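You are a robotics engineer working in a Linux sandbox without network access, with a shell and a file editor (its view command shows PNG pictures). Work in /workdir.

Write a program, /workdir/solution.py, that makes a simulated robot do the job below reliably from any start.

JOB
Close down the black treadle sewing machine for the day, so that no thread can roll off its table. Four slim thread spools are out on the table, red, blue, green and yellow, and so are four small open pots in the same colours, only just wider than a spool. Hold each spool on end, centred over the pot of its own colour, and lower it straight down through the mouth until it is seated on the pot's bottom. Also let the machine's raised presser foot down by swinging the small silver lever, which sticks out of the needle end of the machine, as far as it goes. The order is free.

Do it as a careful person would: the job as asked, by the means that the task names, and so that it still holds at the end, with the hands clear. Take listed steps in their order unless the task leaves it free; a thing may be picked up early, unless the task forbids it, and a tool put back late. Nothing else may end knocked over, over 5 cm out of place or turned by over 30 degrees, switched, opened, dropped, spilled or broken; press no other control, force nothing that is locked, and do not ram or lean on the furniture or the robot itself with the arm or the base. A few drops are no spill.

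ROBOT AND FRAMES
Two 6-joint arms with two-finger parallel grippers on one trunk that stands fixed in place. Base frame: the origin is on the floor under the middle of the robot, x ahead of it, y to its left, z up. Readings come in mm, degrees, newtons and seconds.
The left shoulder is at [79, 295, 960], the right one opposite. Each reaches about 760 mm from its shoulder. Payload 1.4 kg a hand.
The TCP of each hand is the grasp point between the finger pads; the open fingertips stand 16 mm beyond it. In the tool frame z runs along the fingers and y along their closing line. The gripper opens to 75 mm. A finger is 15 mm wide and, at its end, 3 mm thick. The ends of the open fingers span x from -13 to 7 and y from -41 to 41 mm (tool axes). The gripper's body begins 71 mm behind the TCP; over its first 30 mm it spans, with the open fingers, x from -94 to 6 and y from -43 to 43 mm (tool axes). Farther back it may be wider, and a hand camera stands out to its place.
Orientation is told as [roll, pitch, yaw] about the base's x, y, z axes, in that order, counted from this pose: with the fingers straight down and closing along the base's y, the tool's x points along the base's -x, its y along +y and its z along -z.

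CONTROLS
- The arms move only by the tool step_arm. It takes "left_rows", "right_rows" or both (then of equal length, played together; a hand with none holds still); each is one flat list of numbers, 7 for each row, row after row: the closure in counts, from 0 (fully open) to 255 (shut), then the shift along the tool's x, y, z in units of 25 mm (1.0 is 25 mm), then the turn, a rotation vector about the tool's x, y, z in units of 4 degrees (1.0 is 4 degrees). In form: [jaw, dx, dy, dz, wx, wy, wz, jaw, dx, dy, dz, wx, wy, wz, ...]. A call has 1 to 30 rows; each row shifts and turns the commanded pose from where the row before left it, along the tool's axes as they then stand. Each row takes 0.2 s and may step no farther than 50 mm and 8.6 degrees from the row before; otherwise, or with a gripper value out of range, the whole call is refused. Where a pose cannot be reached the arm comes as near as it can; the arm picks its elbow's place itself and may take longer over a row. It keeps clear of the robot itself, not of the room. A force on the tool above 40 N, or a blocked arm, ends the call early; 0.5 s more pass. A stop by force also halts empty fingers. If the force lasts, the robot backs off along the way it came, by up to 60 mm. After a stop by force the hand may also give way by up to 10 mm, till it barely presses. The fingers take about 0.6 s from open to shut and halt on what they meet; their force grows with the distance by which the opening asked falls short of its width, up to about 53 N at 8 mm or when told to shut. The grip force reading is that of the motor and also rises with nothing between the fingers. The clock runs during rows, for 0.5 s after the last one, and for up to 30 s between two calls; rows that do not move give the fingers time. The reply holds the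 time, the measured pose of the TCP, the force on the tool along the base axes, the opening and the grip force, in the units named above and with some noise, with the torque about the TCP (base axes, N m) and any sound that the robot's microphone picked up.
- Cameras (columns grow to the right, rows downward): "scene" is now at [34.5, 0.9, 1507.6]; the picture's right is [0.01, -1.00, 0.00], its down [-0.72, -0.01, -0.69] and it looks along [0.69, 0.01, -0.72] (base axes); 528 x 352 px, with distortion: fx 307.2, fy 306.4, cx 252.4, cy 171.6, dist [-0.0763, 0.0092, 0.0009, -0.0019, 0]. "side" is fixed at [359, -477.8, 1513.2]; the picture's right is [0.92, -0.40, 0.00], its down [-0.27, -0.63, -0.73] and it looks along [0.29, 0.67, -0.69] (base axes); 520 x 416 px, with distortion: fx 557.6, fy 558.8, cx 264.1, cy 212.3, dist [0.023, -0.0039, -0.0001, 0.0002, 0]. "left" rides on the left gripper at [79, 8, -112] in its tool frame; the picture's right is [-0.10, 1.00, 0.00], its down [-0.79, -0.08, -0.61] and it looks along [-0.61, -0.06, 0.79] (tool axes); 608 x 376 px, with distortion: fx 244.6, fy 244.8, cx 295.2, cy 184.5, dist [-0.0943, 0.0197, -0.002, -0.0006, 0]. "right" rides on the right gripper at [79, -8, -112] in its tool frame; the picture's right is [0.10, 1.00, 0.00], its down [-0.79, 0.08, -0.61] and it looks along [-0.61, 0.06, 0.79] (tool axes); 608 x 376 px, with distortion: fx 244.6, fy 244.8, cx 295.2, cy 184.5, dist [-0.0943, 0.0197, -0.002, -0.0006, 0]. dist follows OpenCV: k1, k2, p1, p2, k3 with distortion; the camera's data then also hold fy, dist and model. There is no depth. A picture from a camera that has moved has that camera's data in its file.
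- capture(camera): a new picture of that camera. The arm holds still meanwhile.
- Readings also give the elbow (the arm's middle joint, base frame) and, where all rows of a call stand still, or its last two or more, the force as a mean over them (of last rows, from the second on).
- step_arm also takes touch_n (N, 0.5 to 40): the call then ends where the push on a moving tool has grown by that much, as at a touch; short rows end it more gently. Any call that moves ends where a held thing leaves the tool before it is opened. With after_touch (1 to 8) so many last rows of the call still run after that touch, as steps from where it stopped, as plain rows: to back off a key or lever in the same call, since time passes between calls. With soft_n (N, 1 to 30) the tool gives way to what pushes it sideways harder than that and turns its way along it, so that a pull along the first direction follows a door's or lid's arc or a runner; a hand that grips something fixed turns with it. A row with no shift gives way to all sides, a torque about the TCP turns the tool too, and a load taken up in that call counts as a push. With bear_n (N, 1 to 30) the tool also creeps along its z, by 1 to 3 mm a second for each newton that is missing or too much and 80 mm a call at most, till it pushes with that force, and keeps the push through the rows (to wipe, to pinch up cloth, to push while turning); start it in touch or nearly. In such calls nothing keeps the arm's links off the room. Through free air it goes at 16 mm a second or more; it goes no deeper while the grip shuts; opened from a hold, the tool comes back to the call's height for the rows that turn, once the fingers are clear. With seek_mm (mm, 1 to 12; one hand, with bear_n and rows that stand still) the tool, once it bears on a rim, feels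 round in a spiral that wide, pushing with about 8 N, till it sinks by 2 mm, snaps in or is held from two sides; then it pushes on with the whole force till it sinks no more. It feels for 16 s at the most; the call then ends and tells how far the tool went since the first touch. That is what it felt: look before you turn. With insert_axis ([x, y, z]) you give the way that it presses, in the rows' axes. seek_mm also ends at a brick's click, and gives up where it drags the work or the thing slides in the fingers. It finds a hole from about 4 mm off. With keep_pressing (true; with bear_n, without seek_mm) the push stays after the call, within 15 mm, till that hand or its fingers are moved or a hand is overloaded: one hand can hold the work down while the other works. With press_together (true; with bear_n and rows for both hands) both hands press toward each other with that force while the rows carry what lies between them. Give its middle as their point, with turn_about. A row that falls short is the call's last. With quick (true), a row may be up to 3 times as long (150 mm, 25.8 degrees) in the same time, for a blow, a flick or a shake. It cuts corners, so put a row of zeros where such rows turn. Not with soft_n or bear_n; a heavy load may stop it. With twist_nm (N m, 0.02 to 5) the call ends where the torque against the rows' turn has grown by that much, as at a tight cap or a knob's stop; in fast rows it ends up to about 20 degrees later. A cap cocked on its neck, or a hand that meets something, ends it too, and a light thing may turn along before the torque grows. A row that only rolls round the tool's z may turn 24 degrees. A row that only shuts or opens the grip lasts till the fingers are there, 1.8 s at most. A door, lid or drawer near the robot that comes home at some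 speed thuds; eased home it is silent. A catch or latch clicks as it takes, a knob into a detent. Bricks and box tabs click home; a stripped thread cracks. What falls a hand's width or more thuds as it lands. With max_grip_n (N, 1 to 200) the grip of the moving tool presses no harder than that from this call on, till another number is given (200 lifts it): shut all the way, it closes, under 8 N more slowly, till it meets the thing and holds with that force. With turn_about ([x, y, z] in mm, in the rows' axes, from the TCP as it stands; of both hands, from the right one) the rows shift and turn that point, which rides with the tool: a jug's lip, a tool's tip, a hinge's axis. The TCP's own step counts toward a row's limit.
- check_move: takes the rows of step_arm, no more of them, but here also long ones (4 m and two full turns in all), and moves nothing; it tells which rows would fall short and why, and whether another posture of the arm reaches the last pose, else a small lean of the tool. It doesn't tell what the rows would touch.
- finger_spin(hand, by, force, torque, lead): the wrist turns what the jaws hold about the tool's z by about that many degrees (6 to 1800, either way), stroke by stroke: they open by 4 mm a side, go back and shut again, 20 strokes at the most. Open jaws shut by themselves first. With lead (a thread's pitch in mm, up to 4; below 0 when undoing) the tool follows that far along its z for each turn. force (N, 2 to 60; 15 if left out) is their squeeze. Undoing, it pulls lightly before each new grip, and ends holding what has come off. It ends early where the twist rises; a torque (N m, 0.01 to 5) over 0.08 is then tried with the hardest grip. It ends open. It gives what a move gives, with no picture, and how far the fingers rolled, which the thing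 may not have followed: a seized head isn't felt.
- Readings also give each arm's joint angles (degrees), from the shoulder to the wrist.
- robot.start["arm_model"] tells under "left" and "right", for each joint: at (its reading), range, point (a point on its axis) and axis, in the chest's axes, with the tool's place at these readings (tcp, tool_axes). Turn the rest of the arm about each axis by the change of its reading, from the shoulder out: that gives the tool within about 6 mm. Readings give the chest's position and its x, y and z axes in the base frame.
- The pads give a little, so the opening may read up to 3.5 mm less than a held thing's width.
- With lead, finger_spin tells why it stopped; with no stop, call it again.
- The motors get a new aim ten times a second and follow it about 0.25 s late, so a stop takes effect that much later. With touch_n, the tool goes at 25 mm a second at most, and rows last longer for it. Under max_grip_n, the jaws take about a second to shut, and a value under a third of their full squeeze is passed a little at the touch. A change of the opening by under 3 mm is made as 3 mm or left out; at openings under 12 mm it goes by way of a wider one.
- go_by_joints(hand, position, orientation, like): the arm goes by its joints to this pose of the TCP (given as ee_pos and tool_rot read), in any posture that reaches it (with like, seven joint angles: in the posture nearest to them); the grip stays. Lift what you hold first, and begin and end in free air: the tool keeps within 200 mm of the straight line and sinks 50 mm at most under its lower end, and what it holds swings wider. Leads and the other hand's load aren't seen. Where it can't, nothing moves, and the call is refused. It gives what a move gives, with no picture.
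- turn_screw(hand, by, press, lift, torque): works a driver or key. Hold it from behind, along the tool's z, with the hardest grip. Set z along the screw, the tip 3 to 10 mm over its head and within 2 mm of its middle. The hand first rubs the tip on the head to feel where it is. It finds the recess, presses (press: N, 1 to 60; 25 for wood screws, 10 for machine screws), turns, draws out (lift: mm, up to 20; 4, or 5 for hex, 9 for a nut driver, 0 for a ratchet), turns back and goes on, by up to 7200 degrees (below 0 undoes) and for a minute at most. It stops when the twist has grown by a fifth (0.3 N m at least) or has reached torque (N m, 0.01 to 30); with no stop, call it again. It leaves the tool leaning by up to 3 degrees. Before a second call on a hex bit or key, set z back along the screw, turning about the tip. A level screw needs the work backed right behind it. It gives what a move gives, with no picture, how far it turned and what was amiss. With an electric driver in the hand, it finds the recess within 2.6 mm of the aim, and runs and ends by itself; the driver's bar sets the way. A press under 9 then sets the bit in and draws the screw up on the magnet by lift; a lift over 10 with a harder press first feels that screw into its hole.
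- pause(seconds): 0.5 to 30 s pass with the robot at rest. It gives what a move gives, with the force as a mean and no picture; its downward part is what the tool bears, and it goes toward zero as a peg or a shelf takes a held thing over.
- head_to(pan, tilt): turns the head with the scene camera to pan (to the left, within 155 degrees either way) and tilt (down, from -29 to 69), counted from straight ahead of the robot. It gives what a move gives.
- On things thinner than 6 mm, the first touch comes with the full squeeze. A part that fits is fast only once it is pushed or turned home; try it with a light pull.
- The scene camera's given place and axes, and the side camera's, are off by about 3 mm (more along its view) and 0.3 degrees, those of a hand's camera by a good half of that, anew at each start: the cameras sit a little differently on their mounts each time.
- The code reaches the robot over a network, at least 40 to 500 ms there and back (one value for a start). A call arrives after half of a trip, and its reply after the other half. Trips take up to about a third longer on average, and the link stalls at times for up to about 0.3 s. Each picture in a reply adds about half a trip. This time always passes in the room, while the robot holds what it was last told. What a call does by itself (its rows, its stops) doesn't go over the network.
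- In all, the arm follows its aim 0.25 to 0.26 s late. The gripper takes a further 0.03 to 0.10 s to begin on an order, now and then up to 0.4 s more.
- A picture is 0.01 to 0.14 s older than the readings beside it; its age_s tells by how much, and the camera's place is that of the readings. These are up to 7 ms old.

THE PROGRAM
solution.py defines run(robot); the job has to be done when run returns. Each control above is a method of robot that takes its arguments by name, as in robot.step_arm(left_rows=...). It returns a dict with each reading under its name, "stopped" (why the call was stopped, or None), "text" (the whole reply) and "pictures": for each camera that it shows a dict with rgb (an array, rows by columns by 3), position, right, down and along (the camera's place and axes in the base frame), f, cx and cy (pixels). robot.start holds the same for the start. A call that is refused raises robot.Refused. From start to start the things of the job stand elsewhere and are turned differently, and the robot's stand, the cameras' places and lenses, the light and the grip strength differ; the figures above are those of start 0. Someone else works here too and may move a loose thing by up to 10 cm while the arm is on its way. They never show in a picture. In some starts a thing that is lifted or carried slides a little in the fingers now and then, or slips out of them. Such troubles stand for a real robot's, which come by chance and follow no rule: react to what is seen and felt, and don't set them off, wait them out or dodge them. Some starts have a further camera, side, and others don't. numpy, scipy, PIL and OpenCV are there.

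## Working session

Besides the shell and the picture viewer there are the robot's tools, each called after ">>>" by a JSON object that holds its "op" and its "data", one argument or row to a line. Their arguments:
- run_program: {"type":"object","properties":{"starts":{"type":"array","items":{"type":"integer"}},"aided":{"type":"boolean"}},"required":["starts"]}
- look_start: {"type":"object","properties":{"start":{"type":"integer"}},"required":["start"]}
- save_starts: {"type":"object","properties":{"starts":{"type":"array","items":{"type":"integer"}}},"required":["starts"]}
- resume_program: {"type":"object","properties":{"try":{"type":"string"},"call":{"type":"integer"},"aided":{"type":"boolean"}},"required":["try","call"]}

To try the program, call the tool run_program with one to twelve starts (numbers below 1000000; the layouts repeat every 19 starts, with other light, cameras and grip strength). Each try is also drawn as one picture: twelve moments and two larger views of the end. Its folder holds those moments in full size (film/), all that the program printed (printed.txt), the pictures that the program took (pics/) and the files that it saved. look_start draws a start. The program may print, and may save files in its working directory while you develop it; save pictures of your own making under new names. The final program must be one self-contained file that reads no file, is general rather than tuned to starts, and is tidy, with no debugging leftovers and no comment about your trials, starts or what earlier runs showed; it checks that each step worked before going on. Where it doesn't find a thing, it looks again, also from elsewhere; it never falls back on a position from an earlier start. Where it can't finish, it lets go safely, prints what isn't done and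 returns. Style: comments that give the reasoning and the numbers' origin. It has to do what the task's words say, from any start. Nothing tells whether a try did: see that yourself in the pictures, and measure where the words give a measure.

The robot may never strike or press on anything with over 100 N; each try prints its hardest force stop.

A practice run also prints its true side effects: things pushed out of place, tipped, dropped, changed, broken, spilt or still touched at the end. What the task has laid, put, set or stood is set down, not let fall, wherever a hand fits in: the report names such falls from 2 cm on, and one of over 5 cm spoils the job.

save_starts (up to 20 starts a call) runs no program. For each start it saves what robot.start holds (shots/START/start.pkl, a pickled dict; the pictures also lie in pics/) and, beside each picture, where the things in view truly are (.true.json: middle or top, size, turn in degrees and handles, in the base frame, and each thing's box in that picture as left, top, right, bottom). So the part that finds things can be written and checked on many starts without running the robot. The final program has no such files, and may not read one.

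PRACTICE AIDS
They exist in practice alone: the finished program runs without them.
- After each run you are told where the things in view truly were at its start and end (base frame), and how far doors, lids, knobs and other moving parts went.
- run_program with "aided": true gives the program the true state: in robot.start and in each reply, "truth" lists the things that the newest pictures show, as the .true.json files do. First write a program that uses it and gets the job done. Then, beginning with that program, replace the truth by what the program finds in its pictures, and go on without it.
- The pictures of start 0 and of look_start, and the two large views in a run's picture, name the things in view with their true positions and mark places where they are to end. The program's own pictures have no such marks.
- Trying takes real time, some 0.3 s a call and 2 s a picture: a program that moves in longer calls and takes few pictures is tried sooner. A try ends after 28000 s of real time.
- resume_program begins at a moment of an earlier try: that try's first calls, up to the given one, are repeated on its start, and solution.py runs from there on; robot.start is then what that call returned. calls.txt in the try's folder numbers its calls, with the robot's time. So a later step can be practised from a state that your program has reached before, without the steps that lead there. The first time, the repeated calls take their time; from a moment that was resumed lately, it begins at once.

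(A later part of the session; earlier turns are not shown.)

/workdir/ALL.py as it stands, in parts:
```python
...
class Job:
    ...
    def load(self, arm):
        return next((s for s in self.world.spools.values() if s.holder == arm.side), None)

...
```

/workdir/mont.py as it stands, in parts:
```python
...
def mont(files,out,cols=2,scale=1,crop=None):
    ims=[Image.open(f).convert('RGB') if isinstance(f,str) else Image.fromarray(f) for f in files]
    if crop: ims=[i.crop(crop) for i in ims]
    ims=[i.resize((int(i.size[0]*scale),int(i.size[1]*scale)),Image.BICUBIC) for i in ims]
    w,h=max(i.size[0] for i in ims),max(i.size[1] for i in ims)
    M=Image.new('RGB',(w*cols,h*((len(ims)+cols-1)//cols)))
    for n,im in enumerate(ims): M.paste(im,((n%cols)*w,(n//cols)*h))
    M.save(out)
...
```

>>> {"op": "run_program", "data": {
  "starts": [496178,391046,45860,468730,535645,225655,200420,404949,591111,617620,439748,748858],
  "aided": false
}}

```text
start 496178: the program ran to its end; ended at 453 s after 252 calls; force stops 0; side effects: none; picture: runs/026_start496178/film.png
truly, at the start (base frame, mm): thread spool middle [592.0, 94.0, 788.0], turned -15.0 degrees; bead pot middle [513.0, 110.0, 779.0], turned -142.0 degrees; thread spool middle [585.0, 18.0, 788.0], turned -13.0 degrees; bead pot middle [476.0, 15.0, 779.0], turned 2.0 degrees; thread spool middle [587.0, -124.0, 788.0], turned 40.0 degrees; bead pot middle [510.0, -87.0, 779.0], turned -99.0 degrees; thread spool middle [550.0, -223.0, 788.0], turned -145.0 degrees; bead pot middle [494.0, -205.0, 779.0], turned -67.0 degrees; treadle machine foot lever middle [723.0, -48.0, 847.0], turned to 50.0 degrees (shut 0.0, open 50.0); red sash middle [525.0, 366.0, 727.0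], its own corners [[468.0, 419.0, 605.0], [466.0, 254.0, 761.0], [581.0, 235.0, 762.0], [581.0, 415.0, 627.0]], 54% lying open; thread cop middle [509.0, -368.0, 921.0], turned -90.0 degrees; thread cop middle [510.0, -363.0, 876.0], turned -90.0 degrees; thread cop middle [554.0, -346.0, 921.0], turned -90.0 degrees; thread cop middle [511.0, -359.0, 831.0], turned -90.0 degrees; thread cop middle [558.0, -348.0, 876.0], turned -90.0 degrees; tall plastic jar middle [538.0, -370.0, 887.0], turned -90.0 degrees
truly, at the end (base frame, mm): thread spool middle [504.0, 113.0, 792.0], turned -16.0 degrees; bead pot middle [504.0, 113.0, 779.0], turned -145.0 degrees; thread spool middle [475.0, 13.0, 792.0], turned -22.0 degrees; bead pot middle [475.0, 14.0, 779.0], turned 0.0 degrees; thread spool middle [503.0, -88.0, 792.0], turned 43.0 degrees; bead pot middle [503.0, -89.0, 779.0], turned -96.0 degrees; thread spool middle [487.0, -204.0, 792.0], turned -143.0 degrees; bead pot middle [487.0, -204.0, 779.0], turned -63.0 degrees; treadle machine foot lever middle [715.0, -48.0, 885.0], turned to 0.0 degrees (shut 0.0, open 50.0); thread cop middle [509.0, -368.0, 921.0], turned -90.0 degrees; thread cop middle [510.0, -363.0, 876.0], turned -90.0 degrees; thread cop middle [554.0, -346.0, 921.0], turned -90.0 degrees; thread cop middle [511.0, -359.0, 831.0], turned -90.0 degrees; thread cop middle [551.0, -396.0, 921.0], turned -90.0 degrees; tall plastic jar middle [538.0, -370.0, 887.0], turned -90.0 degrees; thread cop middle [546.0, -397.0, 876.0], turned -90.0 degrees
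truly, parts that move: treadle machine foot lever turns from 0 (shut) to 50 (open) degrees: 50 at the start, -0 to 50 on the way, 0 at the end; treadle machine needle bar slides from 0 (shut) to 28 (open) mm: 0 at the start, 0 to 0 on the way, 0 at the end; treadle machine presser foot slides from 0 (shut) to 12 (open) mm: 11.5 at the start, 0 to 11.5 on the way, 0 at the end; treadle machine stitch dial turns from 0 (shut) to 140 (open) degrees: 0 at the start, 0 to 0 on the way, 0 at the end

start 391046: the program ran to its end; ended at 443 s after 257 calls; force stops 0; side effects: none; picture: runs/026_start391046/film.png
truly, at the start (base frame, mm): thread spool middle [507.0, 148.0, 788.0], turned 174.0 degrees; bead pot middle [438.0, 156.0, 779.0], turned 176.0 degrees; thread spool middle [571.0, 113.0, 788.0], turned -75.0 degrees; bead pot middle [528.0, 62.0, 779.0], turned -123.0 degrees; thread spool middle [619.0, 83.0, 788.0], turned 163.0 degrees; bead pot middle [591.0, 40.0, 779.0], turned 25.0 degrees; thread spool middle [687.0, -21.0, 788.0], turned -158.0 degrees; bead pot middle [680.0, -107.0, 779.0], turned 95.0 degrees; treadle machine foot lever middle [687.0, 194.0, 847.0], turned to 50.0 degrees (shut 0.0, open 50.0); tied bundle middle [436.0, 461.0, 798.0], turned -45.0 degrees; red sash middle [254.0, 347.0, 727.0], its own corners [[176.0, 344.0, 605.0], [292.0, 226.0, 761.0], [386.0, 294.0, 762.0], [258.0, 421.0, 627.0]], 54% lying open; pattern box middle [618.0, 519.0, 812.0], turned -45.0 degrees
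truly, at the end (base frame, mm): thread spool middle [434.0, 157.0, 792.0], turned 169.0 degrees; bead pot middle [434.0, 158.0, 779.0], turned 177.0 degrees; thread spool middle [527.0, 64.0, 792.0], turned -85.0 degrees; bead pot middle [527.0, 64.0, 779.0], turned -125.0 degrees; thread spool middle [583.0, 31.0, 792.0], turned -168.0 degrees; bead pot middle [582.0, 31.0, 779.0], turned 21.0 degrees; thread spool middle [671.0, -110.0, 792.0], turned -166.0 degrees; bead pot middle [671.0, -110.0, 779.0], turned 98.0 degrees; treadle machine foot lever middle [681.0, 189.0, 885.0], turned to 0.0 degrees (shut 0.0, open 50.0); tied bundle middle [436.0, 461.0, 798.0], turned -45.0 degrees; red sash middle [254.0, 347.0, 727.0], its own corners [[176.0, 344.0, 605.0], [292.0, 226.0, 761.0], [386.0, 294.0, 762.0], [258.0, 421.0, 627.0]], 54% lying open
truly, parts that move: treadle machine foot lever turns from 0 (shut) to 50 (open) degrees: 50 at the start, -0 to 50 on the way, 0 at the end; treadle machine needle bar slides from 0 (shut) to 28 (open) mm: 0 at the start, 0 to 0 on the way, 0 at the end; treadle machine presser foot slides from 0 (shut) to 12 (open) mm: 11.5 at the start, 0 to 11.5 on the way, 0 at the end; treadle machine stitch dial turns from 0 (shut) to 140 (open) degrees: 0 at the start, 0 to 0 on the way, 0 at the end

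start 45860: the program ran to its end; ended at 399 s after 246 calls; force stops 0; side effects: none; picture: runs/026_start45860/film.png
truly, at the start (base frame, mm): thread spool middle [460.0, 115.0, 788.0], turned -171.0 degrees; bead pot middle [476.0, 56.0, 779.0], turned -159.0 degrees; thread spool middle [571.0, 38.0, 788.0], turned 152.0 degrees; bead pot middle [488.0, -17.0, 779.0], turned 78.0 degrees; thread spool middle [633.0, -19.0, 788.0], turned -24.0 degrees; bead pot middle [578.0, -70.0, 779.0], turned -84.0 degrees; thread spool middle [701.0, -85.0, 788.0], turned 46.0 degrees; bead pot middle [722.0, -133.0, 779.0], turned -13.0 degrees; treadle machine foot lever middle [687.0, 124.0, 847.0], turned to 50.0 degrees (shut 0.0, open 50.0); tied bundle middle [436.0, 390.0, 798.0], turned -45.0 degrees; red sash middle [254.0, 277.0, 727.0], its own corners [[176.0, 273.0, 605.0], [292.0, 156.0, 761.0], [386.0, 224.0, 762.0], [258.0, 350.0, 627.0]], 54% lying open; pattern box middle [618.0, 449.0, 812.0], turned -45.0 degrees
truly, at the end (base frame, mm): thread spool middle [476.0, 58.0, 792.0], turned -166.0 degrees; bead pot middle [475.0, 58.0, 779.0], turned -156.0 degrees; thread spool middle [481.0, -12.0, 792.0], turned 144.0 degrees; bead pot middle [481.0, -12.0, 779.0], turned 81.0 degrees; thread spool middle [574.0, -73.0, 792.0], turned -21.0 degrees; bead pot middle [573.0, -73.0, 779.0], turned -82.0 degrees; thread spool middle [715.0, -135.0, 792.0], turned 49.0 degrees; bead pot middle [715.0, -136.0, 779.0], turned -17.0 degrees; treadle machine foot lever middle [681.0, 118.0, 885.0], turned to 0.0 degrees (shut 0.0, open 50.0); tied bundle middle [436.0, 390.0, 798.0], turned -45.0 degrees; red sash middle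 [254.0, 277.0, 727.0], its own corners [[176.0, 273.0, 605.0], [292.0, 156.0, 761.0], [386.0, 224.0, 762.0], [258.0, 350.0, 627.0]], 54% lying open; pattern box middle [618.0, 449.0, 812.0], turned -45.0 degrees
truly, parts that move: treadle machine foot lever turns from 0 (shut) to 50 (open) degrees: 50 at the start, -0 to 50 on the way, 0 at the end; treadle machine needle bar slides from 0 (shut) to 28 (open) mm: 0 at the start, 0 to 0 on the way, 0 at the end; treadle machine presser foot slides from 0 (shut) to 12 (open) mm: 11.5 at the start, 0 to 11.5 on the way, 0 at the end; treadle machine stitch dial turns from 0 (shut) to 140 (open) degrees: 0 at the start, 0 to 0 on the way, 0 at the end

start 468730: the program ran to its end; ended at 441 s after 257 calls; force stops 0; side effects: none; picture: runs/026_start468730/film.png
truly, at the start (base frame, mm): thread spool middle [457.0, 155.0, 788.0], turned -41.0 degrees; bead pot middle [434.0, 108.0, 779.0], turned -101.0 degrees; thread spool middle [509.0, 122.0, 788.0], turned -67.0 degrees; bead pot middle [484.0, 57.0, 779.0], turned 20.0 degrees; thread spool middle [601.0, 78.0, 788.0], turned 122.0 degrees; bead pot middle [569.0, 5.0, 779.0], turned -110.0 degrees; thread spool middle [656.0, -121.0, 788.0], turned -65.0 degrees; bead pot middle [731.0, -63.0, 779.0], turned -143.0 degrees; treadle machine foot lever middle [686.0, 194.0, 847.0], turned to 50.0 degrees (shut 0.0, open 50.0); red sash middle [254.0, 347.0, 727.0], its own corners [[176.0, 344.0, 605.0], [292.0, 226.0, 761.0], [386.0, 294.0, 762.0], [258.0, 421.0, 627.0]], 54% lying open; tied bundle middle [436.0, 461.0, 798.0], turned -45.0 degrees
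truly, at the end (base frame, mm): thread spool middle [434.0, 107.0, 792.0], turned -89.0 degrees; bead pot middle [434.0, 107.0, 779.0], turned -99.0 degrees; thread spool middle [479.0, 60.0, 792.0], turned -89.0 degrees; bead pot middle [479.0, 60.0, 779.0], turned 22.0 degrees; thread spool middle [562.0, 9.0, 792.0], turned 114.0 degrees; bead pot middle [562.0, 9.0, 779.0], turned -113.0 degrees; thread spool middle [721.0, -68.0, 792.0], turned -70.0 degrees; bead pot middle [721.0, -69.0, 779.0], turned -140.0 degrees; treadle machine foot lever middle [681.0, 189.0, 885.0], turned to 0.0 degrees (shut 0.0, open 50.0); tied bundle middle [436.0, 461.0, 798.0], turned -45.0 degrees; red sash middle [254.0, 347.0, 727.0], its own corners [[176.0, 344.0, 605.0], [292.0, 226.0, 761.0], [386.0, 294.0, 762.0], [258.0, 421.0, 627.0]], 54% lying open; pattern box middle [618.0, 519.0, 812.0], turned -45.0 degrees
truly, parts that move: treadle machine foot lever turns from 0 (shut) to 50 (open) degrees: 50 at the start, -0 to 50 on the way, 0 at the end; treadle machine needle bar slides from 0 (shut) to 28 (open) mm: 0 at the start, 0 to 0 on the way, 0 at the end; treadle machine presser foot slides from 0 (shut) to 12 (open) mm: 11.5 at the start, 0 to 11.5 on the way, 0 at the end; treadle machine stitch dial turns from 0 (shut) to 140 (open) degrees: 0 at the start, 0 to 0 on the way, 0 at the end

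start 535645: the program ran to its end; ended at 412 s after 234 calls; force stops 0; side effects: none; picture: runs/026_start535645/film.png
truly, at the start (base frame, mm): thread spool middle [512.0, 182.0, 788.0], turned -115.0 degrees; bead pot middle [415.0, 129.0, 779.0], turned -130.0 degrees; thread spool middle [565.0, 132.0, 788.0], turned 71.0 degrees; bead pot middle [482.0, 64.0, 779.0], turned -167.0 degrees; thread spool middle [607.0, 70.0, 788.0], turned 22.0 degrees; bead pot middle [567.0, -25.0, 779.0], turned 102.0 degrees; thread spool middle [714.0, -65.0, 788.0], turned -90.0 degrees; bead pot middle [672.0, -103.0, 779.0], turned 130.0 degrees; treadle machine foot lever middle [687.0, 194.0, 847.0], turned to 50.0 degrees (shut 0.0, open 50.0); tied bundle middle [436.0, 461.0, 798.0], turned -45.0 degrees; red sash middle [254.0, 347.0, 727.0], its own corners [[176.0, 344.0, 605.0], [292.0, 226.0, 761.0], [386.0, 294.0, 762.0], [258.0, 421.0, 627.0]], 54% lying open; pattern box middle [618.0, 519.0, 812.0], turned -45.0 degrees
truly, at the end (base frame, mm): thread spool middle [412.0, 134.0, 792.0], turned -129.0 degrees; bead pot middle [412.0, 133.0, 779.0], turned -128.0 degrees; thread spool middle [477.0, 65.0, 792.0], turned 61.0 degrees; bead pot middle [477.0, 66.0, 779.0], turned -171.0 degrees; thread spool middle [561.0, -23.0, 792.0], turned 12.0 degrees; bead pot middle [561.0, -22.0, 779.0], turned 106.0 degrees; thread spool middle [663.0, -109.0, 792.0], turned -86.0 degrees; bead pot middle [663.0, -108.0, 779.0], turned 128.0 degrees; treadle machine foot lever middle [681.0, 189.0, 885.0], turned to 0.0 degrees (shut 0.0, open 50.0); tied bundle middle [436.0, 461.0, 798.0], turned -45.0 degrees; red sash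 middle [254.0, 347.0, 727.0], its own corners [[176.0, 344.0, 605.0], [292.0, 226.0, 761.0], [386.0, 294.0, 762.0], [258.0, 421.0, 627.0]], 54% lying open
truly, parts that move: treadle machine foot lever turns from 0 (shut) to 50 (open) degrees: 50 at the start, -0 to 50 on the way, 0 at the end; treadle machine needle bar slides from 0 (shut) to 28 (open) mm: 0 at the start, 0 to 0 on the way, 0 at the end; treadle machine presser foot slides from 0 (shut) to 12 (open) mm: 11.5 at the start, 0 to 11.5 on the way, 0 at the end; treadle machine stitch dial turns from 0 (shut) to 140 (open) degrees: 0 at the start, 0 to 0 on the way, 0 at the end

start 225655: the program ran to its end; ended at 489 s after 253 calls; force stops 0; side effects: none; picture: runs/026_start225655/film.png
truly, at the start (base frame, mm): thread spool middle [474.0, 135.0, 788.0], turned -116.0 degrees; bead pot middle [457.0, 65.0, 779.0], turned -48.0 degrees; thread spool middle [587.0, 38.0, 788.0], turned -69.0 degrees; bead pot middle [496.0, 2.0, 779.0], turned -45.0 degrees; thread spool middle [608.0, -23.0, 788.0], turned -140.0 degrees; bead pot middle [540.0, -35.0, 779.0], turned 72.0 degrees; thread spool middle [690.0, -109.0, 788.0], turned 52.0 degrees; bead pot middle [642.0, -134.0, 779.0], turned -80.0 degrees; treadle machine foot lever middle [687.0, 123.0, 847.0], turned to 50.0 degrees (shut 0.0, open 50.0); tied bundle middle [436.0, 390.0, 798.0], turned -45.0 degrees; red sash middle [254.0, 276.0, 727.0], its own corners [[176.0, 273.0, 605.0], [292.0, 155.0, 761.0], [386.0, 223.0, 762.0], [258.0, 350.0, 627.0]], 54% lying open; pattern box middle [618.0, 448.0, 812.0], turned -45.0 degrees
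truly, at the end (base frame, mm): thread spool middle [455.0, 69.0, 792.0], turned -125.0 degrees; bead pot middle [455.0, 70.0, 779.0], turned -54.0 degrees; thread spool middle [523.0, -17.0, 792.0], turned -80.0 degrees; bead pot middle [523.0, -16.0, 779.0], turned -44.0 degrees; thread spool middle [541.0, -44.0, 792.0], turned -160.0 degrees; bead pot middle [541.0, -45.0, 779.0], turned 64.0 degrees; thread spool middle [635.0, -138.0, 792.0], turned 63.0 degrees; bead pot middle [635.0, -138.0, 779.0], turned -78.0 degrees; treadle machine foot lever middle [681.0, 118.0, 885.0], turned to 0.0 degrees (shut 0.0, open 50.0); tied bundle middle [436.0, 390.0, 798.0], turned -45.0 degrees; red sash middle [254.0, 276.0, 727.0], its own corners [[176.0, 273.0, 605.0], [292.0, 155.0, 761.0], [386.0, 223.0, 762.0], [258.0, 350.0, 627.0]], 54% lying open; pattern box middle [618.0, 448.0, 812.0], turned -45.0 degrees
truly, parts that move: treadle machine foot lever turns from 0 (shut) to 50 (open) degrees: 50 at the start, -0 to 50 on the way, 0 at the end; treadle machine needle bar slides from 0 (shut) to 28 (open) mm: 0 at the start, 0 to 0 on the way, 0 at the end; treadle machine presser foot slides from 0 (shut) to 12 (open) mm: 11.5 at the start, 0 to 11.5 on the way, 0 at the end; treadle machine stitch dial turns from 0 (shut) to 140 (open) degrees: 0 at the start, 0 to 0 on the way, 0 at the end

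start 200420: the program ran to its end; ended at 366 s after 234 calls; force stops 0; side effects: none; picture: runs/026_start200420/film.png
truly, at the start (base frame, mm): thread spool middle [463.0, 166.0, 788.0], turned 158.0 degrees; bead pot middle [433.0, 106.0, 779.0], turned -79.0 degrees; thread spool middle [581.0, 106.0, 788.0], turned 28.0 degrees; bead pot middle [525.0, 55.0, 779.0], turned 26.0 degrees; thread spool middle [622.0, 57.0, 788.0], turned -45.0 degrees; bead pot middle [575.0, 19.0, 779.0], turned 170.0 degrees; thread spool middle [672.0, 31.0, 788.0], turned 50.0 degrees; bead pot middle [692.0, -78.0, 779.0], turned -49.0 degrees; treadle machine foot lever middle [687.0, 194.0, 847.0], turned to 50.0 degrees (shut 0.0, open 50.0); red sash middle [254.0, 347.0, 727.0], its own corners [[176.0, 344.0, 605.0], [292.0, 226.0, 761.0], [386.0, 294.0, 762.0], [258.0, 421.0, 627.0]], 54% lying open; tied bundle middle [436.0, 461.0, 798.0], turned -45.0 degrees
truly, at the end (base frame, mm): thread spool middle [425.0, 110.0, 792.0], turned 149.0 degrees; bead pot middle [426.0, 109.0, 779.0], turned -75.0 degrees; thread spool middle [520.0, 57.0, 792.0], turned 10.0 degrees; bead pot middle [519.0, 58.0, 779.0], turned 27.0 degrees; thread spool middle [563.0, 26.0, 792.0], turned -40.0 degrees; bead pot middle [562.0, 26.0, 779.0], turned 176.0 degrees; thread spool middle [682.0, -81.0, 792.0], turned 42.0 degrees; bead pot middle [682.0, -81.0, 779.0], turned -46.0 degrees; treadle machine foot lever middle [681.0, 189.0, 885.0], turned to 0.0 degrees (shut 0.0, open 50.0); tied bundle middle [436.0, 461.0, 798.0], turned -45.0 degrees; red sash middle [254.0, 347.0, 727.0], its own corners [[176.0, 344.0, 605.0], [292.0, 226.0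, 761.0], [386.0, 294.0, 762.0], [258.0, 421.0, 627.0]], 54% lying open; pattern box middle [618.0, 519.0, 812.0], turned -45.0 degrees
truly, parts that move: treadle machine foot lever turns from 0 (shut) to 50 (open) degrees: 50 at the start, -0 to 50 on the way, 0 at the end; treadle machine needle bar slides from 0 (shut) to 28 (open) mm: 0 at the start, 0 to 0 on the way, 0 at the end; treadle machine presser foot slides from 0 (shut) to 12 (open) mm: 11.5 at the start, 0 to 11.5 on the way, 0 at the end; treadle machine stitch dial turns from 0 (shut) to 140 (open) degrees: 0 at the start, 0 to 0 on the way, 0 at the end

start 404949: the program ran to its end; ended at 412 s after 234 calls; force stops 0; side effects: none; picture: runs/026_start404949/film.png
truly, at the start (base frame, mm): thread spool middle [490.0, 193.0, 788.0], turned -165.0 degrees; bead pot middle [463.0, 117.0, 779.0], turned -174.0 degrees; thread spool middle [559.0, 140.0, 788.0], turned 7.0 degrees; bead pot middle [495.0, 57.0, 779.0], turned -45.0 degrees; thread spool middle [639.0, 33.0, 788.0], turned 30.0 degrees; bead pot middle [579.0, 8.0, 779.0], turned 42.0 degrees; thread spool middle [665.0, -61.0, 788.0], turned 41.0 degrees; bead pot middle [721.0, -82.0, 779.0], turned 156.0 degrees; treadle machine foot lever middle [686.0, 194.0, 847.0], turned to 50.0 degrees (shut 0.0, open 50.0); tied bundle middle [436.0, 461.0, 798.0], turned -45.0 degrees; red sash middle [254.0, 347.0, 727.0], its own corners [[176.0, 344.0, 605.0], [292.0, 226.0, 761.0], [386.0, 294.0, 762.0], [258.0, 421.0, 627.0]], 54% lying open; pattern box middle [618.0, 519.0, 812.0], turned -45.0 degrees
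truly, at the end (base frame, mm): thread spool middle [464.0, 116.0, 792.0], turned 177.0 degrees; bead pot middle [463.0, 117.0, 779.0], turned -175.0 degrees; thread spool middle [491.0, 60.0, 792.0], turned -6.0 degrees; bead pot middle [491.0, 60.0, 779.0], turned -44.0 degrees; thread spool middle [573.0, 11.0, 792.0], turned 50.0 degrees; bead pot middle [573.0, 12.0, 779.0], turned 39.0 degrees; thread spool middle [713.0, -86.0, 792.0], turned 35.0 degrees; bead pot middle [714.0, -85.0, 779.0], turned 162.0 degrees; treadle machine foot lever middle [681.0, 189.0, 885.0], turned to 0.0 degrees (shut 0.0, open 50.0); tied bundle middle [436.0, 461.0, 798.0], turned -45.0 degrees; red sash middle [254.0, 347.0, 727.0], its own corners [[176.0, 344.0, 605.0], [292.0, 226.0, 761.0], [386.0, 294.0, 762.0], [258.0, 421.0, 627.0]], 54% lying open; pattern box middle [618.0, 519.0, 812.0], turned -45.0 degrees
truly, parts that move: treadle machine foot lever turns from 0 (shut) to 50 (open) degrees: 50 at the start, -0 to 50 on the way, 0 at the end; treadle machine needle bar slides from 0 (shut) to 28 (open) mm: 0 at the start, 0 to 0 on the way, 0 at the end; treadle machine presser foot slides from 0 (shut) to 12 (open) mm: 11.5 at the start, 0 to 11.5 on the way, 0 at the end; treadle machine stitch dial turns from 0 (shut) to 140 (open) degrees: 0 at the start, 0 to 0 on the way, 0 at the end

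start 591111: the program ran to its end; ended at 479 s after 282 calls; force stops 0; side effects: none; picture: runs/026_start591111/film.png
truly, at the start (base frame, mm): thread spool middle [490.0, 193.0, 788.0], turned -165.0 degrees; bead pot middle [463.0, 117.0, 779.0], turned -174.0 degrees; thread spool middle [559.0, 140.0, 788.0], turned 7.0 degrees; bead pot middle [495.0, 57.0, 779.0], turned -45.0 degrees; thread spool middle [639.0, 33.0, 788.0], turned 30.0 degrees; bead pot middle [579.0, 8.0, 779.0], turned 42.0 degrees; thread spool middle [665.0, -61.0, 788.0], turned 41.0 degrees; bead pot middle [721.0, -82.0, 779.0], turned 156.0 degrees; treadle machine foot lever middle [686.0, 194.0, 847.0], turned to 50.0 degrees (shut 0.0, open 50.0); tied bundle middle [436.0, 461.0, 798.0], turned -45.0 degrees; red sash middle [254.0, 347.0, 727.0], its own corners [[176.0, 344.0, 605.0], [292.0, 226.0, 761.0], [386.0, 294.0, 762.0], [258.0, 421.0, 627.0]], 54% lying open; pattern box middle [618.0, 519.0, 812.0], turned -45.0 degrees
truly, at the end (base frame, mm): thread spool middle [461.0, 121.0, 792.0], turned -176.0 degrees; bead pot middle [460.0, 121.0, 779.0], turned -169.0 degrees; thread spool middle [497.0, 52.0, 792.0], turned 5.0 degrees; bead pot middle [497.0, 53.0, 779.0], turned -36.0 degrees; thread spool middle [578.0, 9.0, 792.0], turned 37.0 degrees; bead pot middle [577.0, 9.0, 779.0], turned 47.0 degrees; thread spool middle [712.0, -87.0, 792.0], turned 32.0 degrees; bead pot middle [711.0, -88.0, 779.0], turned 161.0 degrees; treadle machine foot lever middle [681.0, 189.0, 885.0], turned to 0.0 degrees (shut 0.0, open 50.0); tied bundle middle [436.0, 461.0, 798.0], turned -45.0 degrees; red sash middle [254.0, 347.0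, 727.0], its own corners [[176.0, 344.0, 605.0], [292.0, 226.0, 761.0], [386.0, 294.0, 762.0], [258.0, 421.0, 627.0]], 54% lying open; pattern box middle [618.0, 519.0, 812.0], turned -45.0 degrees
truly, parts that move: treadle machine foot lever turns from 0 (shut) to 50 (open) degrees: 50 at the start, -0 to 50 on the way, 0 at the end; treadle machine needle bar slides from 0 (shut) to 28 (open) mm: 0 at the start, 0 to 0 on the way, 0 at the end; treadle machine presser foot slides from 0 (shut) to 12 (open) mm: 11.5 at the start, 0 to 11.5 on the way, 0 at the end; treadle machine stitch dial turns from 0 (shut) to 140 (open) degrees: 0 at the start, 0 to 0 on the way, 0 at the end

start 617620: the program ran to its end; ended at 399 s after 237 calls; force stops 0; side effects: none; picture: runs/026_start617620/film.png
truly, at the start (base frame, mm): thread spool middle [472.0, 190.0, 788.0], turned 123.0 degrees; bead pot middle [416.0, 129.0, 779.0], turned 161.0 degrees; thread spool middle [577.0, 95.0, 788.0], turned 170.0 degrees; bead pot middle [512.0, 65.0, 779.0], turned 14.0 degrees; thread spool middle [628.0, 41.0, 788.0], turned 120.0 degrees; bead pot middle [571.0, -17.0, 779.0], turned 90.0 degrees; thread spool middle [719.0, -23.0, 788.0], turned 177.0 degrees; bead pot middle [699.0, -76.0, 779.0], turned -64.0 degrees; treadle machine foot lever middle [687.0, 194.0, 847.0], turned to 50.0 degrees (shut 0.0, open 50.0); red sash middle [254.0, 347.0, 727.0], its own corners [[176.0, 344.0, 605.0], [292.0, 226.0, 761.0], [386.0, 294.0, 762.0], [258.0, 421.0, 627.0]], 54% lying open; tied bundle middle [436.0, 461.0, 798.0], turned -45.0 degrees; treadle machine needle bar middle [718.0, 173.0, 881.0], slid to 0.0 (shut 0.0, open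 28.0); rag ball middle [709.0, 328.0, 799.0], turned -45.0 degrees
truly, at the end (base frame, mm): thread spool middle [417.0, 128.0, 792.0], turned 116.0 degrees; bead pot middle [417.0, 129.0, 779.0], turned 159.0 degrees; thread spool middle [509.0, 70.0, 792.0], turned 162.0 degrees; bead pot middle [508.0, 70.0, 779.0], turned 18.0 degrees; thread spool middle [564.0, -11.0, 792.0], turned 118.0 degrees; bead pot middle [563.0, -10.0, 779.0], turned 91.0 degrees; thread spool middle [694.0, -76.0, 792.0], turned 168.0 degrees; bead pot middle [694.0, -77.0, 779.0], turned -65.0 degrees; treadle machine foot lever middle [681.0, 189.0, 885.0], turned to 0.0 degrees (shut 0.0, open 50.0); tied bundle middle [436.0, 461.0, 798.0], turned -45.0 degrees; red sash middle [254.0, 347.0, 727.0], its own corners [[176.0, 344.0, 605.0], [292.0, 226.0, 761.0], [386.0, 294.0, 762.0], [258.0, 421.0, 627.0]], 54% lying open; pattern box middle [618.0, 519.0, 812.0], turned -45.0 degrees
truly, parts that move: treadle machine foot lever turns from 0 (shut) to 50 (open) degrees: 50 at the start, -0 to 50 on the way, 0 at the end; treadle machine needle bar slides from 0 (shut) to 28 (open) mm: 0 at the start, 0 to 0 on the way, 0 at the end; treadle machine presser foot slides from 0 (shut) to 12 (open) mm: 11.5 at the start, 0 to 11.5 on the way, 0 at the end; treadle machine stitch dial turns from 0 (shut) to 140 (open) degrees: 0 at the start, 0 to 0 on the way, 0 at the end

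start 439748: the program ran to its end; ended at 497 s after 261 calls; force stops 0; side effects: none; picture: runs/026_start439748/film.png
truly, at the start (base frame, mm): thread spool middle [592.0, 94.0, 788.0], turned -15.0 degrees; bead pot middle [513.0, 110.0, 779.0], turned -142.0 degrees; thread spool middle [585.0, 18.0, 788.0], turned -13.0 degrees; bead pot middle [476.0, 15.0, 779.0], turned 2.0 degrees; thread spool middle [587.0, -124.0, 788.0], turned 40.0 degrees; bead pot middle [510.0, -87.0, 779.0], turned -99.0 degrees; thread spool middle [550.0, -223.0, 788.0], turned -145.0 degrees; bead pot middle [494.0, -205.0, 779.0], turned -67.0 degrees; treadle machine foot lever middle [723.0, -48.0, 847.0], turned to 50.0 degrees (shut 0.0, open 50.0); red sash middle [525.0, 366.0, 727.0], its own corners [[468.0, 419.0, 605.0], [466.0, 254.0, 761.0], [581.0, 235.0, 762.0], [581.0, 415.0, 627.0]], 54% lying open; thread cop middle [509.0, -368.0, 921.0], turned -90.0 degrees; thread cop middle [510.0, -363.0, 876.0], turned -90.0 degrees; thread cop middle [554.0, -346.0, 921.0], turned -90.0 degrees; thread cop middle [511.0, -359.0, 831.0], turned -90.0 degrees; thread cop middle [558.0, -348.0, 876.0], turned -90.0 degrees; tall plastic jar middle [538.0, -370.0, 887.0], turned -90.0 degrees
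truly, at the end (base frame, mm): thread spool middle [510.0, 108.0, 792.0], turned -18.0 degrees; bead pot middle [510.0, 108.0, 779.0], turned -148.0 degrees; thread spool middle [471.0, 17.0, 792.0], turned -20.0 degrees; bead pot middle [471.0, 17.0, 779.0], turned 0.0 degrees; thread spool middle [504.0, -87.0, 792.0], turned 50.0 degrees; bead pot middle [504.0, -87.0, 779.0], turned -104.0 degrees; thread spool middle [489.0, -202.0, 792.0], turned -141.0 degrees; bead pot middle [489.0, -203.0, 779.0], turned -65.0 degrees; treadle machine foot lever middle [715.0, -48.0, 885.0], turned to 0.0 degrees (shut 0.0, open 50.0); thread cop middle [509.0, -368.0, 921.0], turned -90.0 degrees; thread cop middle [510.0, -363.0, 876.0], turned -90.0 degrees; thread cop middle [554.0, -346.0, 921.0], turned -90.0 degrees; thread cop middle [551.0, -396.0, 921.0], turned -90.0 degrees; thread cop middle [511.0, -359.0, 831.0], turned -90.0 degrees; tall plastic jar middle [538.0, -370.0, 887.0], turned -90.0 degrees; thread cop middle [546.0, -397.0, 876.0], turned -90.0 degrees
truly, parts that move: treadle machine foot lever turns from 0 (shut) to 50 (open) degrees: 50 at the start, -0 to 50 on the way, 0 at the end; treadle machine needle bar slides from 0 (shut) to 28 (open) mm: 0 at the start, 0 to 0 on the way, 0 at the end; treadle machine presser foot slides from 0 (shut) to 12 (open) mm: 11.5 at the start, 0 to 11.5 on the way, 0 at the end; treadle machine stitch dial turns from 0 (shut) to 140 (open) degrees: 0 at the start, 0 to 0 on the way, 0 at the end

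start 748858: the program ran to its end; ended at 455 s after 242 calls; force stops 0; side effects: none; picture: runs/026_start748858/film.png
truly, at the start (base frame, mm): thread spool middle [474.0, 135.0, 788.0], turned -116.0 degrees; bead pot middle [457.0, 65.0, 779.0], turned -48.0 degrees; thread spool middle [587.0, 38.0, 788.0], turned -69.0 degrees; bead pot middle [496.0, 2.0, 779.0], turned -45.0 degrees; thread spool middle [608.0, -22.0, 788.0], turned -140.0 degrees; bead pot middle [540.0, -35.0, 779.0], turned 72.0 degrees; thread spool middle [690.0, -109.0, 788.0], turned 52.0 degrees; bead pot middle [642.0, -134.0, 779.0], turned -80.0 degrees; treadle machine foot lever middle [687.0, 124.0, 847.0], turned to 50.0 degrees (shut 0.0, open 50.0); red sash middle [254.0, 277.0, 727.0], its own corners [[176.0, 273.0, 605.0], [292.0, 156.0, 761.0], [386.0, 224.0, 762.0], [258.0, 350.0, 627.0]], 54% lying open; tied bundle middle [436.0, 390.0, 798.0], turned -45.0 degrees
truly, at the end (base frame, mm): thread spool middle [452.0, 72.0, 792.0], turned -123.0 degrees; bead pot middle [452.0, 71.0, 779.0], turned -51.0 degrees; thread spool middle [493.0, 9.0, 792.0], turned -78.0 degrees; bead pot middle [492.0, 9.0, 779.0], turned -43.0 degrees; thread spool middle [539.0, -40.0, 792.0], turned -157.0 degrees; bead pot middle [538.0, -40.0, 779.0], turned 68.0 degrees; thread spool middle [634.0, -134.0, 792.0], turned 54.0 degrees; bead pot middle [633.0, -134.0, 779.0], turned -77.0 degrees; treadle machine foot lever middle [681.0, 118.0, 885.0], turned to 0.0 degrees (shut 0.0, open 50.0); tied bundle middle [436.0, 390.0, 798.0], turned -45.0 degrees; red sash middle [254.0, 277.0, 727.0], its own corners [[176.0, 273.0, 605.0], [292.0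, 156.0, 761.0], [386.0, 224.0, 762.0], [258.0, 350.0, 627.0]], 54% lying open; pattern box middle [618.0, 449.0, 812.0], turned -45.0 degrees
truly, parts that move: treadle machine foot lever turns from 0 (shut) to 50 (open) degrees: 50 at the start, -0 to 50 on the way, 0 at the end; treadle machine needle bar slides from 0 (shut) to 28 (open) mm: 0 at the start, 0 to 0 on the way, 0 at the end; treadle machine presser foot slides from 0 (shut) to 12 (open) mm: 11.5 at the start, 0 to 11.5 on the way, 0 at the end; treadle machine stitch dial turns from 0 (shut) to 140 (open) degrees: 0 at the start, 0 to 0 on the way, 0 at the end
```

```bash
cd /workdir
for d in runs/026_*; do echo "$d: $(cat $d/printed.txt | head -5)"; done; cut -c1-130 runs/026_start225655/calls.txt | sed -n 1,8p; ls runs/026_start225655/pics/*.png | wc -l; ls runs/026_start225655/pics/*.png | xargs -n1 basename | tr '\n' ' '; cat mont.py
```

```text
runs/026_start200420: 
runs/026_start225655: 
runs/026_start391046: 
runs/026_start404949: 
runs/026_start439748: 
runs/026_start45860: 
runs/026_start468730: 
runs/026_start496178: 
runs/026_start535645: 
runs/026_start591111: 
runs/026_start617620: 
runs/026_start748858: 
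1 1.4 s step_arm
2 2.9 s step_arm
3 4.4 s go_by_joints
4 5.7 s go_by_joints
5 7.2 s head_to
6 7.5 s capture
7 8.6 s capture
8 10.3 s capture
124
000_left.png 000_right.png 000_scene.png 000_side.png 007_scene.png 008_scene.png 009_scene.png 014_right.png 020_left.png 024_left.png 025_right.png 027_left.png 030_left.png 031_right.png 035_left.png 036_right.png 040_left.png 041_right.png 044_left.png 045_right.png 047_left.png 048_right.png 054_left.png 055_right.png 058_left.png 059_right.png 061_left.png 062_right.png 067_left.png 068_right.png 072_left.png 078_right.png 082_right.png 083_left.png 085_right.png 088_right.png 089_left.png 091_right.png 092_left.png 094_right.png 095_left.png 100_right.png 101_left.png 105_right.png 106_left.png 108_right.png 109_left.png 114_right.png 115_left.png 118_right.png 119_left.png 121_right.png 122_left.png 126_right.png 127_left.png 132_right.png 137_left.png 140_left.png 141_right.png 143_left.png 146_left.png 147_right.png 149_left.png 150_right.png 154_left.png 155_right.png 158_left.png 159_right.png 162_left.png 163_right.png 165_left.png 166_right.png 168_left.png 169_right.png 171_left.png 172_right.png 175_left.png 176_right.png 180_left.png 181_right.png 184_left.png 185_right.png 187_left.png 188_right.png 190_left.png 191_right.png 195_left.png 196_right.png 199_left.png 205_right.png 208_right.png 209_left.png 211_right.png 213_right.png 215_left.png 218_right.png 219_left.png 224_right.png 225_left.png 227_right.png 228_left.png 230_right.png 231_left.png 236_right.png 237_left.png 239_right.png 240_left.png 242_right.png 243_left.png 246_right.png 247_left.png 255_left.png 261_left.png 264_left.png 266_left.png 268_left.png 270_left.png 273_left.png 275_left.png 277_left.png 279_left.png 281_left.png 291_scene.png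 292_scene.png import sys
from PIL import Image
def mont(files,out,cols=2,scale=1,crop=None):
    ims=[Image.open(f).convert('RGB') if isinstance(f,str) else Image.fromarray(f) for f in files]
    if crop: ims=[i.crop(crop) for i in ims]
    ims=[i.resize((int(i.size[0]*scale),int(i.size[1]*scale)),Image.BICUBIC) for i in ims]
    w,h=max(i.size[0] for i in ims),max(i.size[1] for i in ims)
    M=Image.new('RGB',(w*cols,h*((len(ims)+cols-1)//cols)))
    for n,im in enumerate(ims): M.paste(im,((n%cols)*w,(n//cols)*h))
    M.save(out)
if __name__=='__main__': mont(sys.argv[4:],sys.argv[1],int(sys.argv[2]),float(sys.argv[3]))
```

View /workdir/runs/026_start225655/film.png

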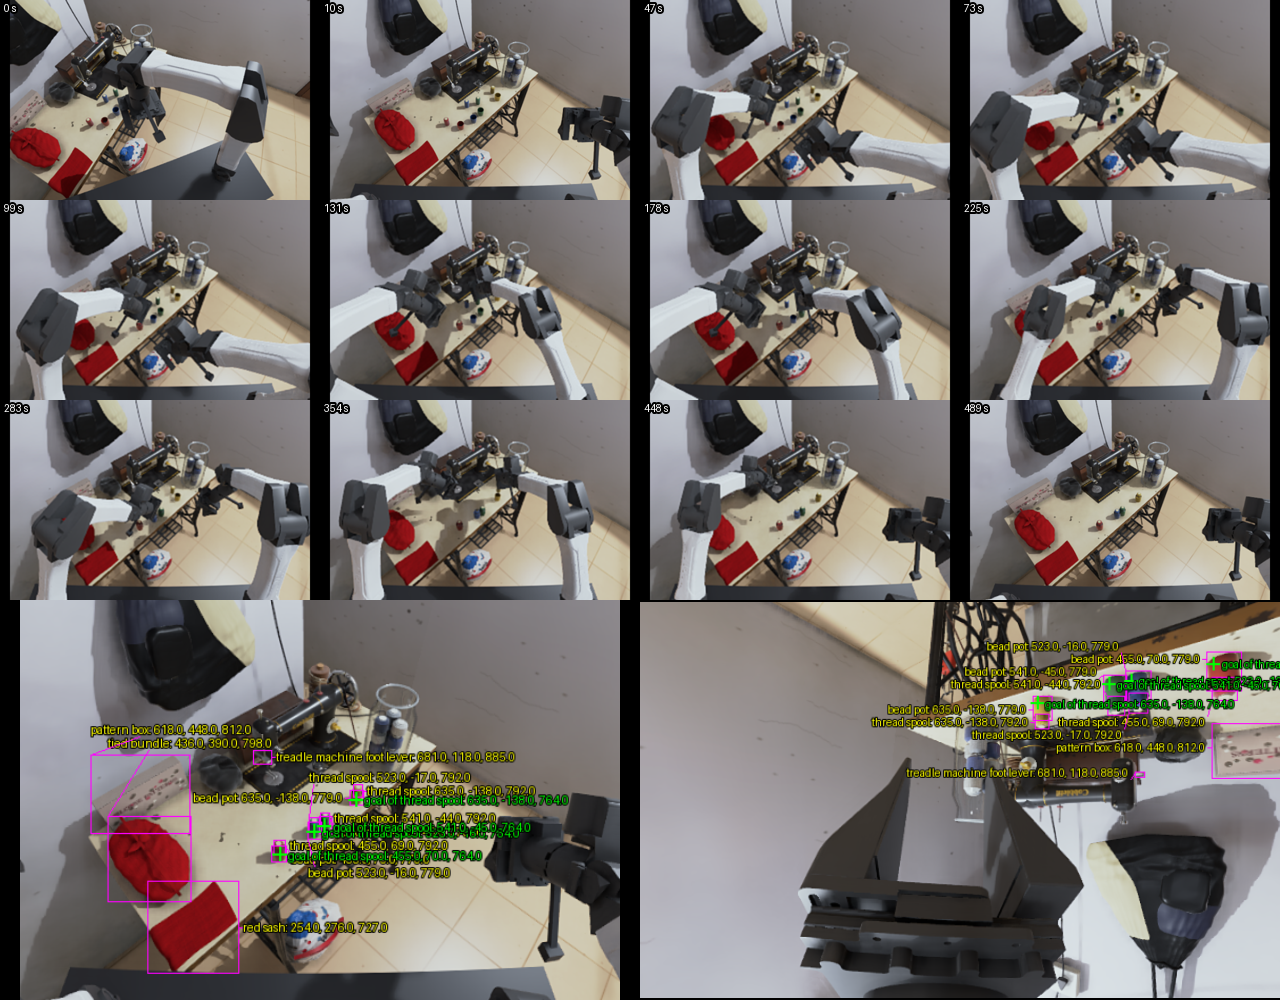

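```bash
cd /workdir/runs/026_start225655/pics && python3 /workdir/mont.py /workdir/v/m1.png 4 0.62 150_right.png 155_right.png 159_right.png 163_right.png 166_right.png 169_right.png 172_right.png 176_right.png 181_right.png 185_right.png 188_right.png 191_right.png 196_right.png 205_right.png 199_left.png 209_left.png
```

```text
(no output)
```

View /workdir/v/m1.png

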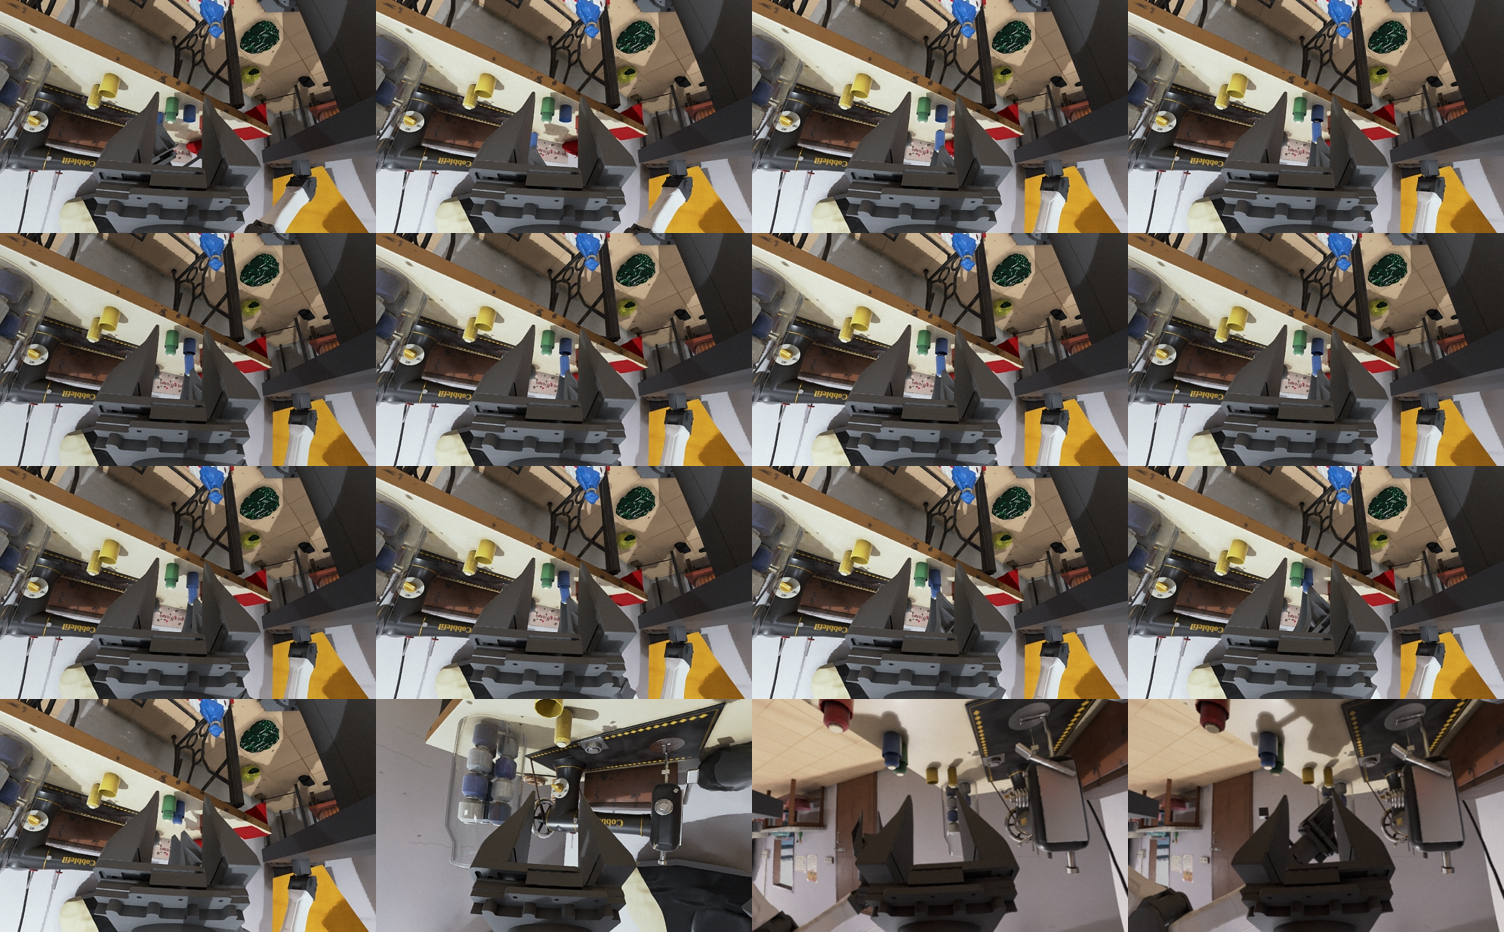

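```bash
cd /workdir/runs/026_start225655/pics && python3 - <<'E'
import sys; sys.path.insert(0,'/workdir')
from PIL import Image
import numpy as np, json
from mont import mont
R=[np.array(Image.open(f).convert('RGB').crop((230,135,380,285)).resize((450,450),Image.BICUBIC)) for f in ('188_right.png','191_right.png','196_right.png')]
L=[np.array(Image.open(f).convert('RGB').crop((140,0,460,320)).resize((450,450),Image.BICUBIC)) for f in ('187_left.png','190_left.png','195_left.png')]
mont(R+L,'/workdir/v/m2.png',3)
for f in ('184','187','190','195'):
    d=json.load(open(f+'_left.json')); print(f,{k:d[k] for k in ('position','along','right')})
E
sed -n 158,172p ../calls.txt
```

```text
184 {'position': [382.2, 94.9, 861.8], 'along': [0.7448, -0.6655, -0.0487], 'right': [0.6664, 0.738, 0.1062]}
187 {'position': [397.6, 84.4, 857.0], 'along': [0.7446, -0.6632, -0.075], 'right': [0.6675, 0.7385, 0.095]}
190 {'position': [408.6, 76.2, 847.6], 'along': [0.7417, -0.6646, -0.0908], 'right': [0.6707, 0.7361, 0.091]}
195 {'position': [408.8, 76.0, 878.9], 'along': [0.7419, -0.6649, -0.0863], 'right': [0.6705, 0.7363, 0.0914]}
158 289.1 s capture
159 293.3 s step_arm
160 293.6 s capture
161 294.2 s capture
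162 296.1 s step_arm
163 299.3 s step_arm
164 299.6 s capture
165 300.1 s capture
166 301.8 s go_by_joints
167 308.5 s step_arm
168 308.8 s capture
169 310.7 s step_arm
170 311.6 s go_by_joints
171 318.5 s step_arm
172 321.9 s step_arm
```

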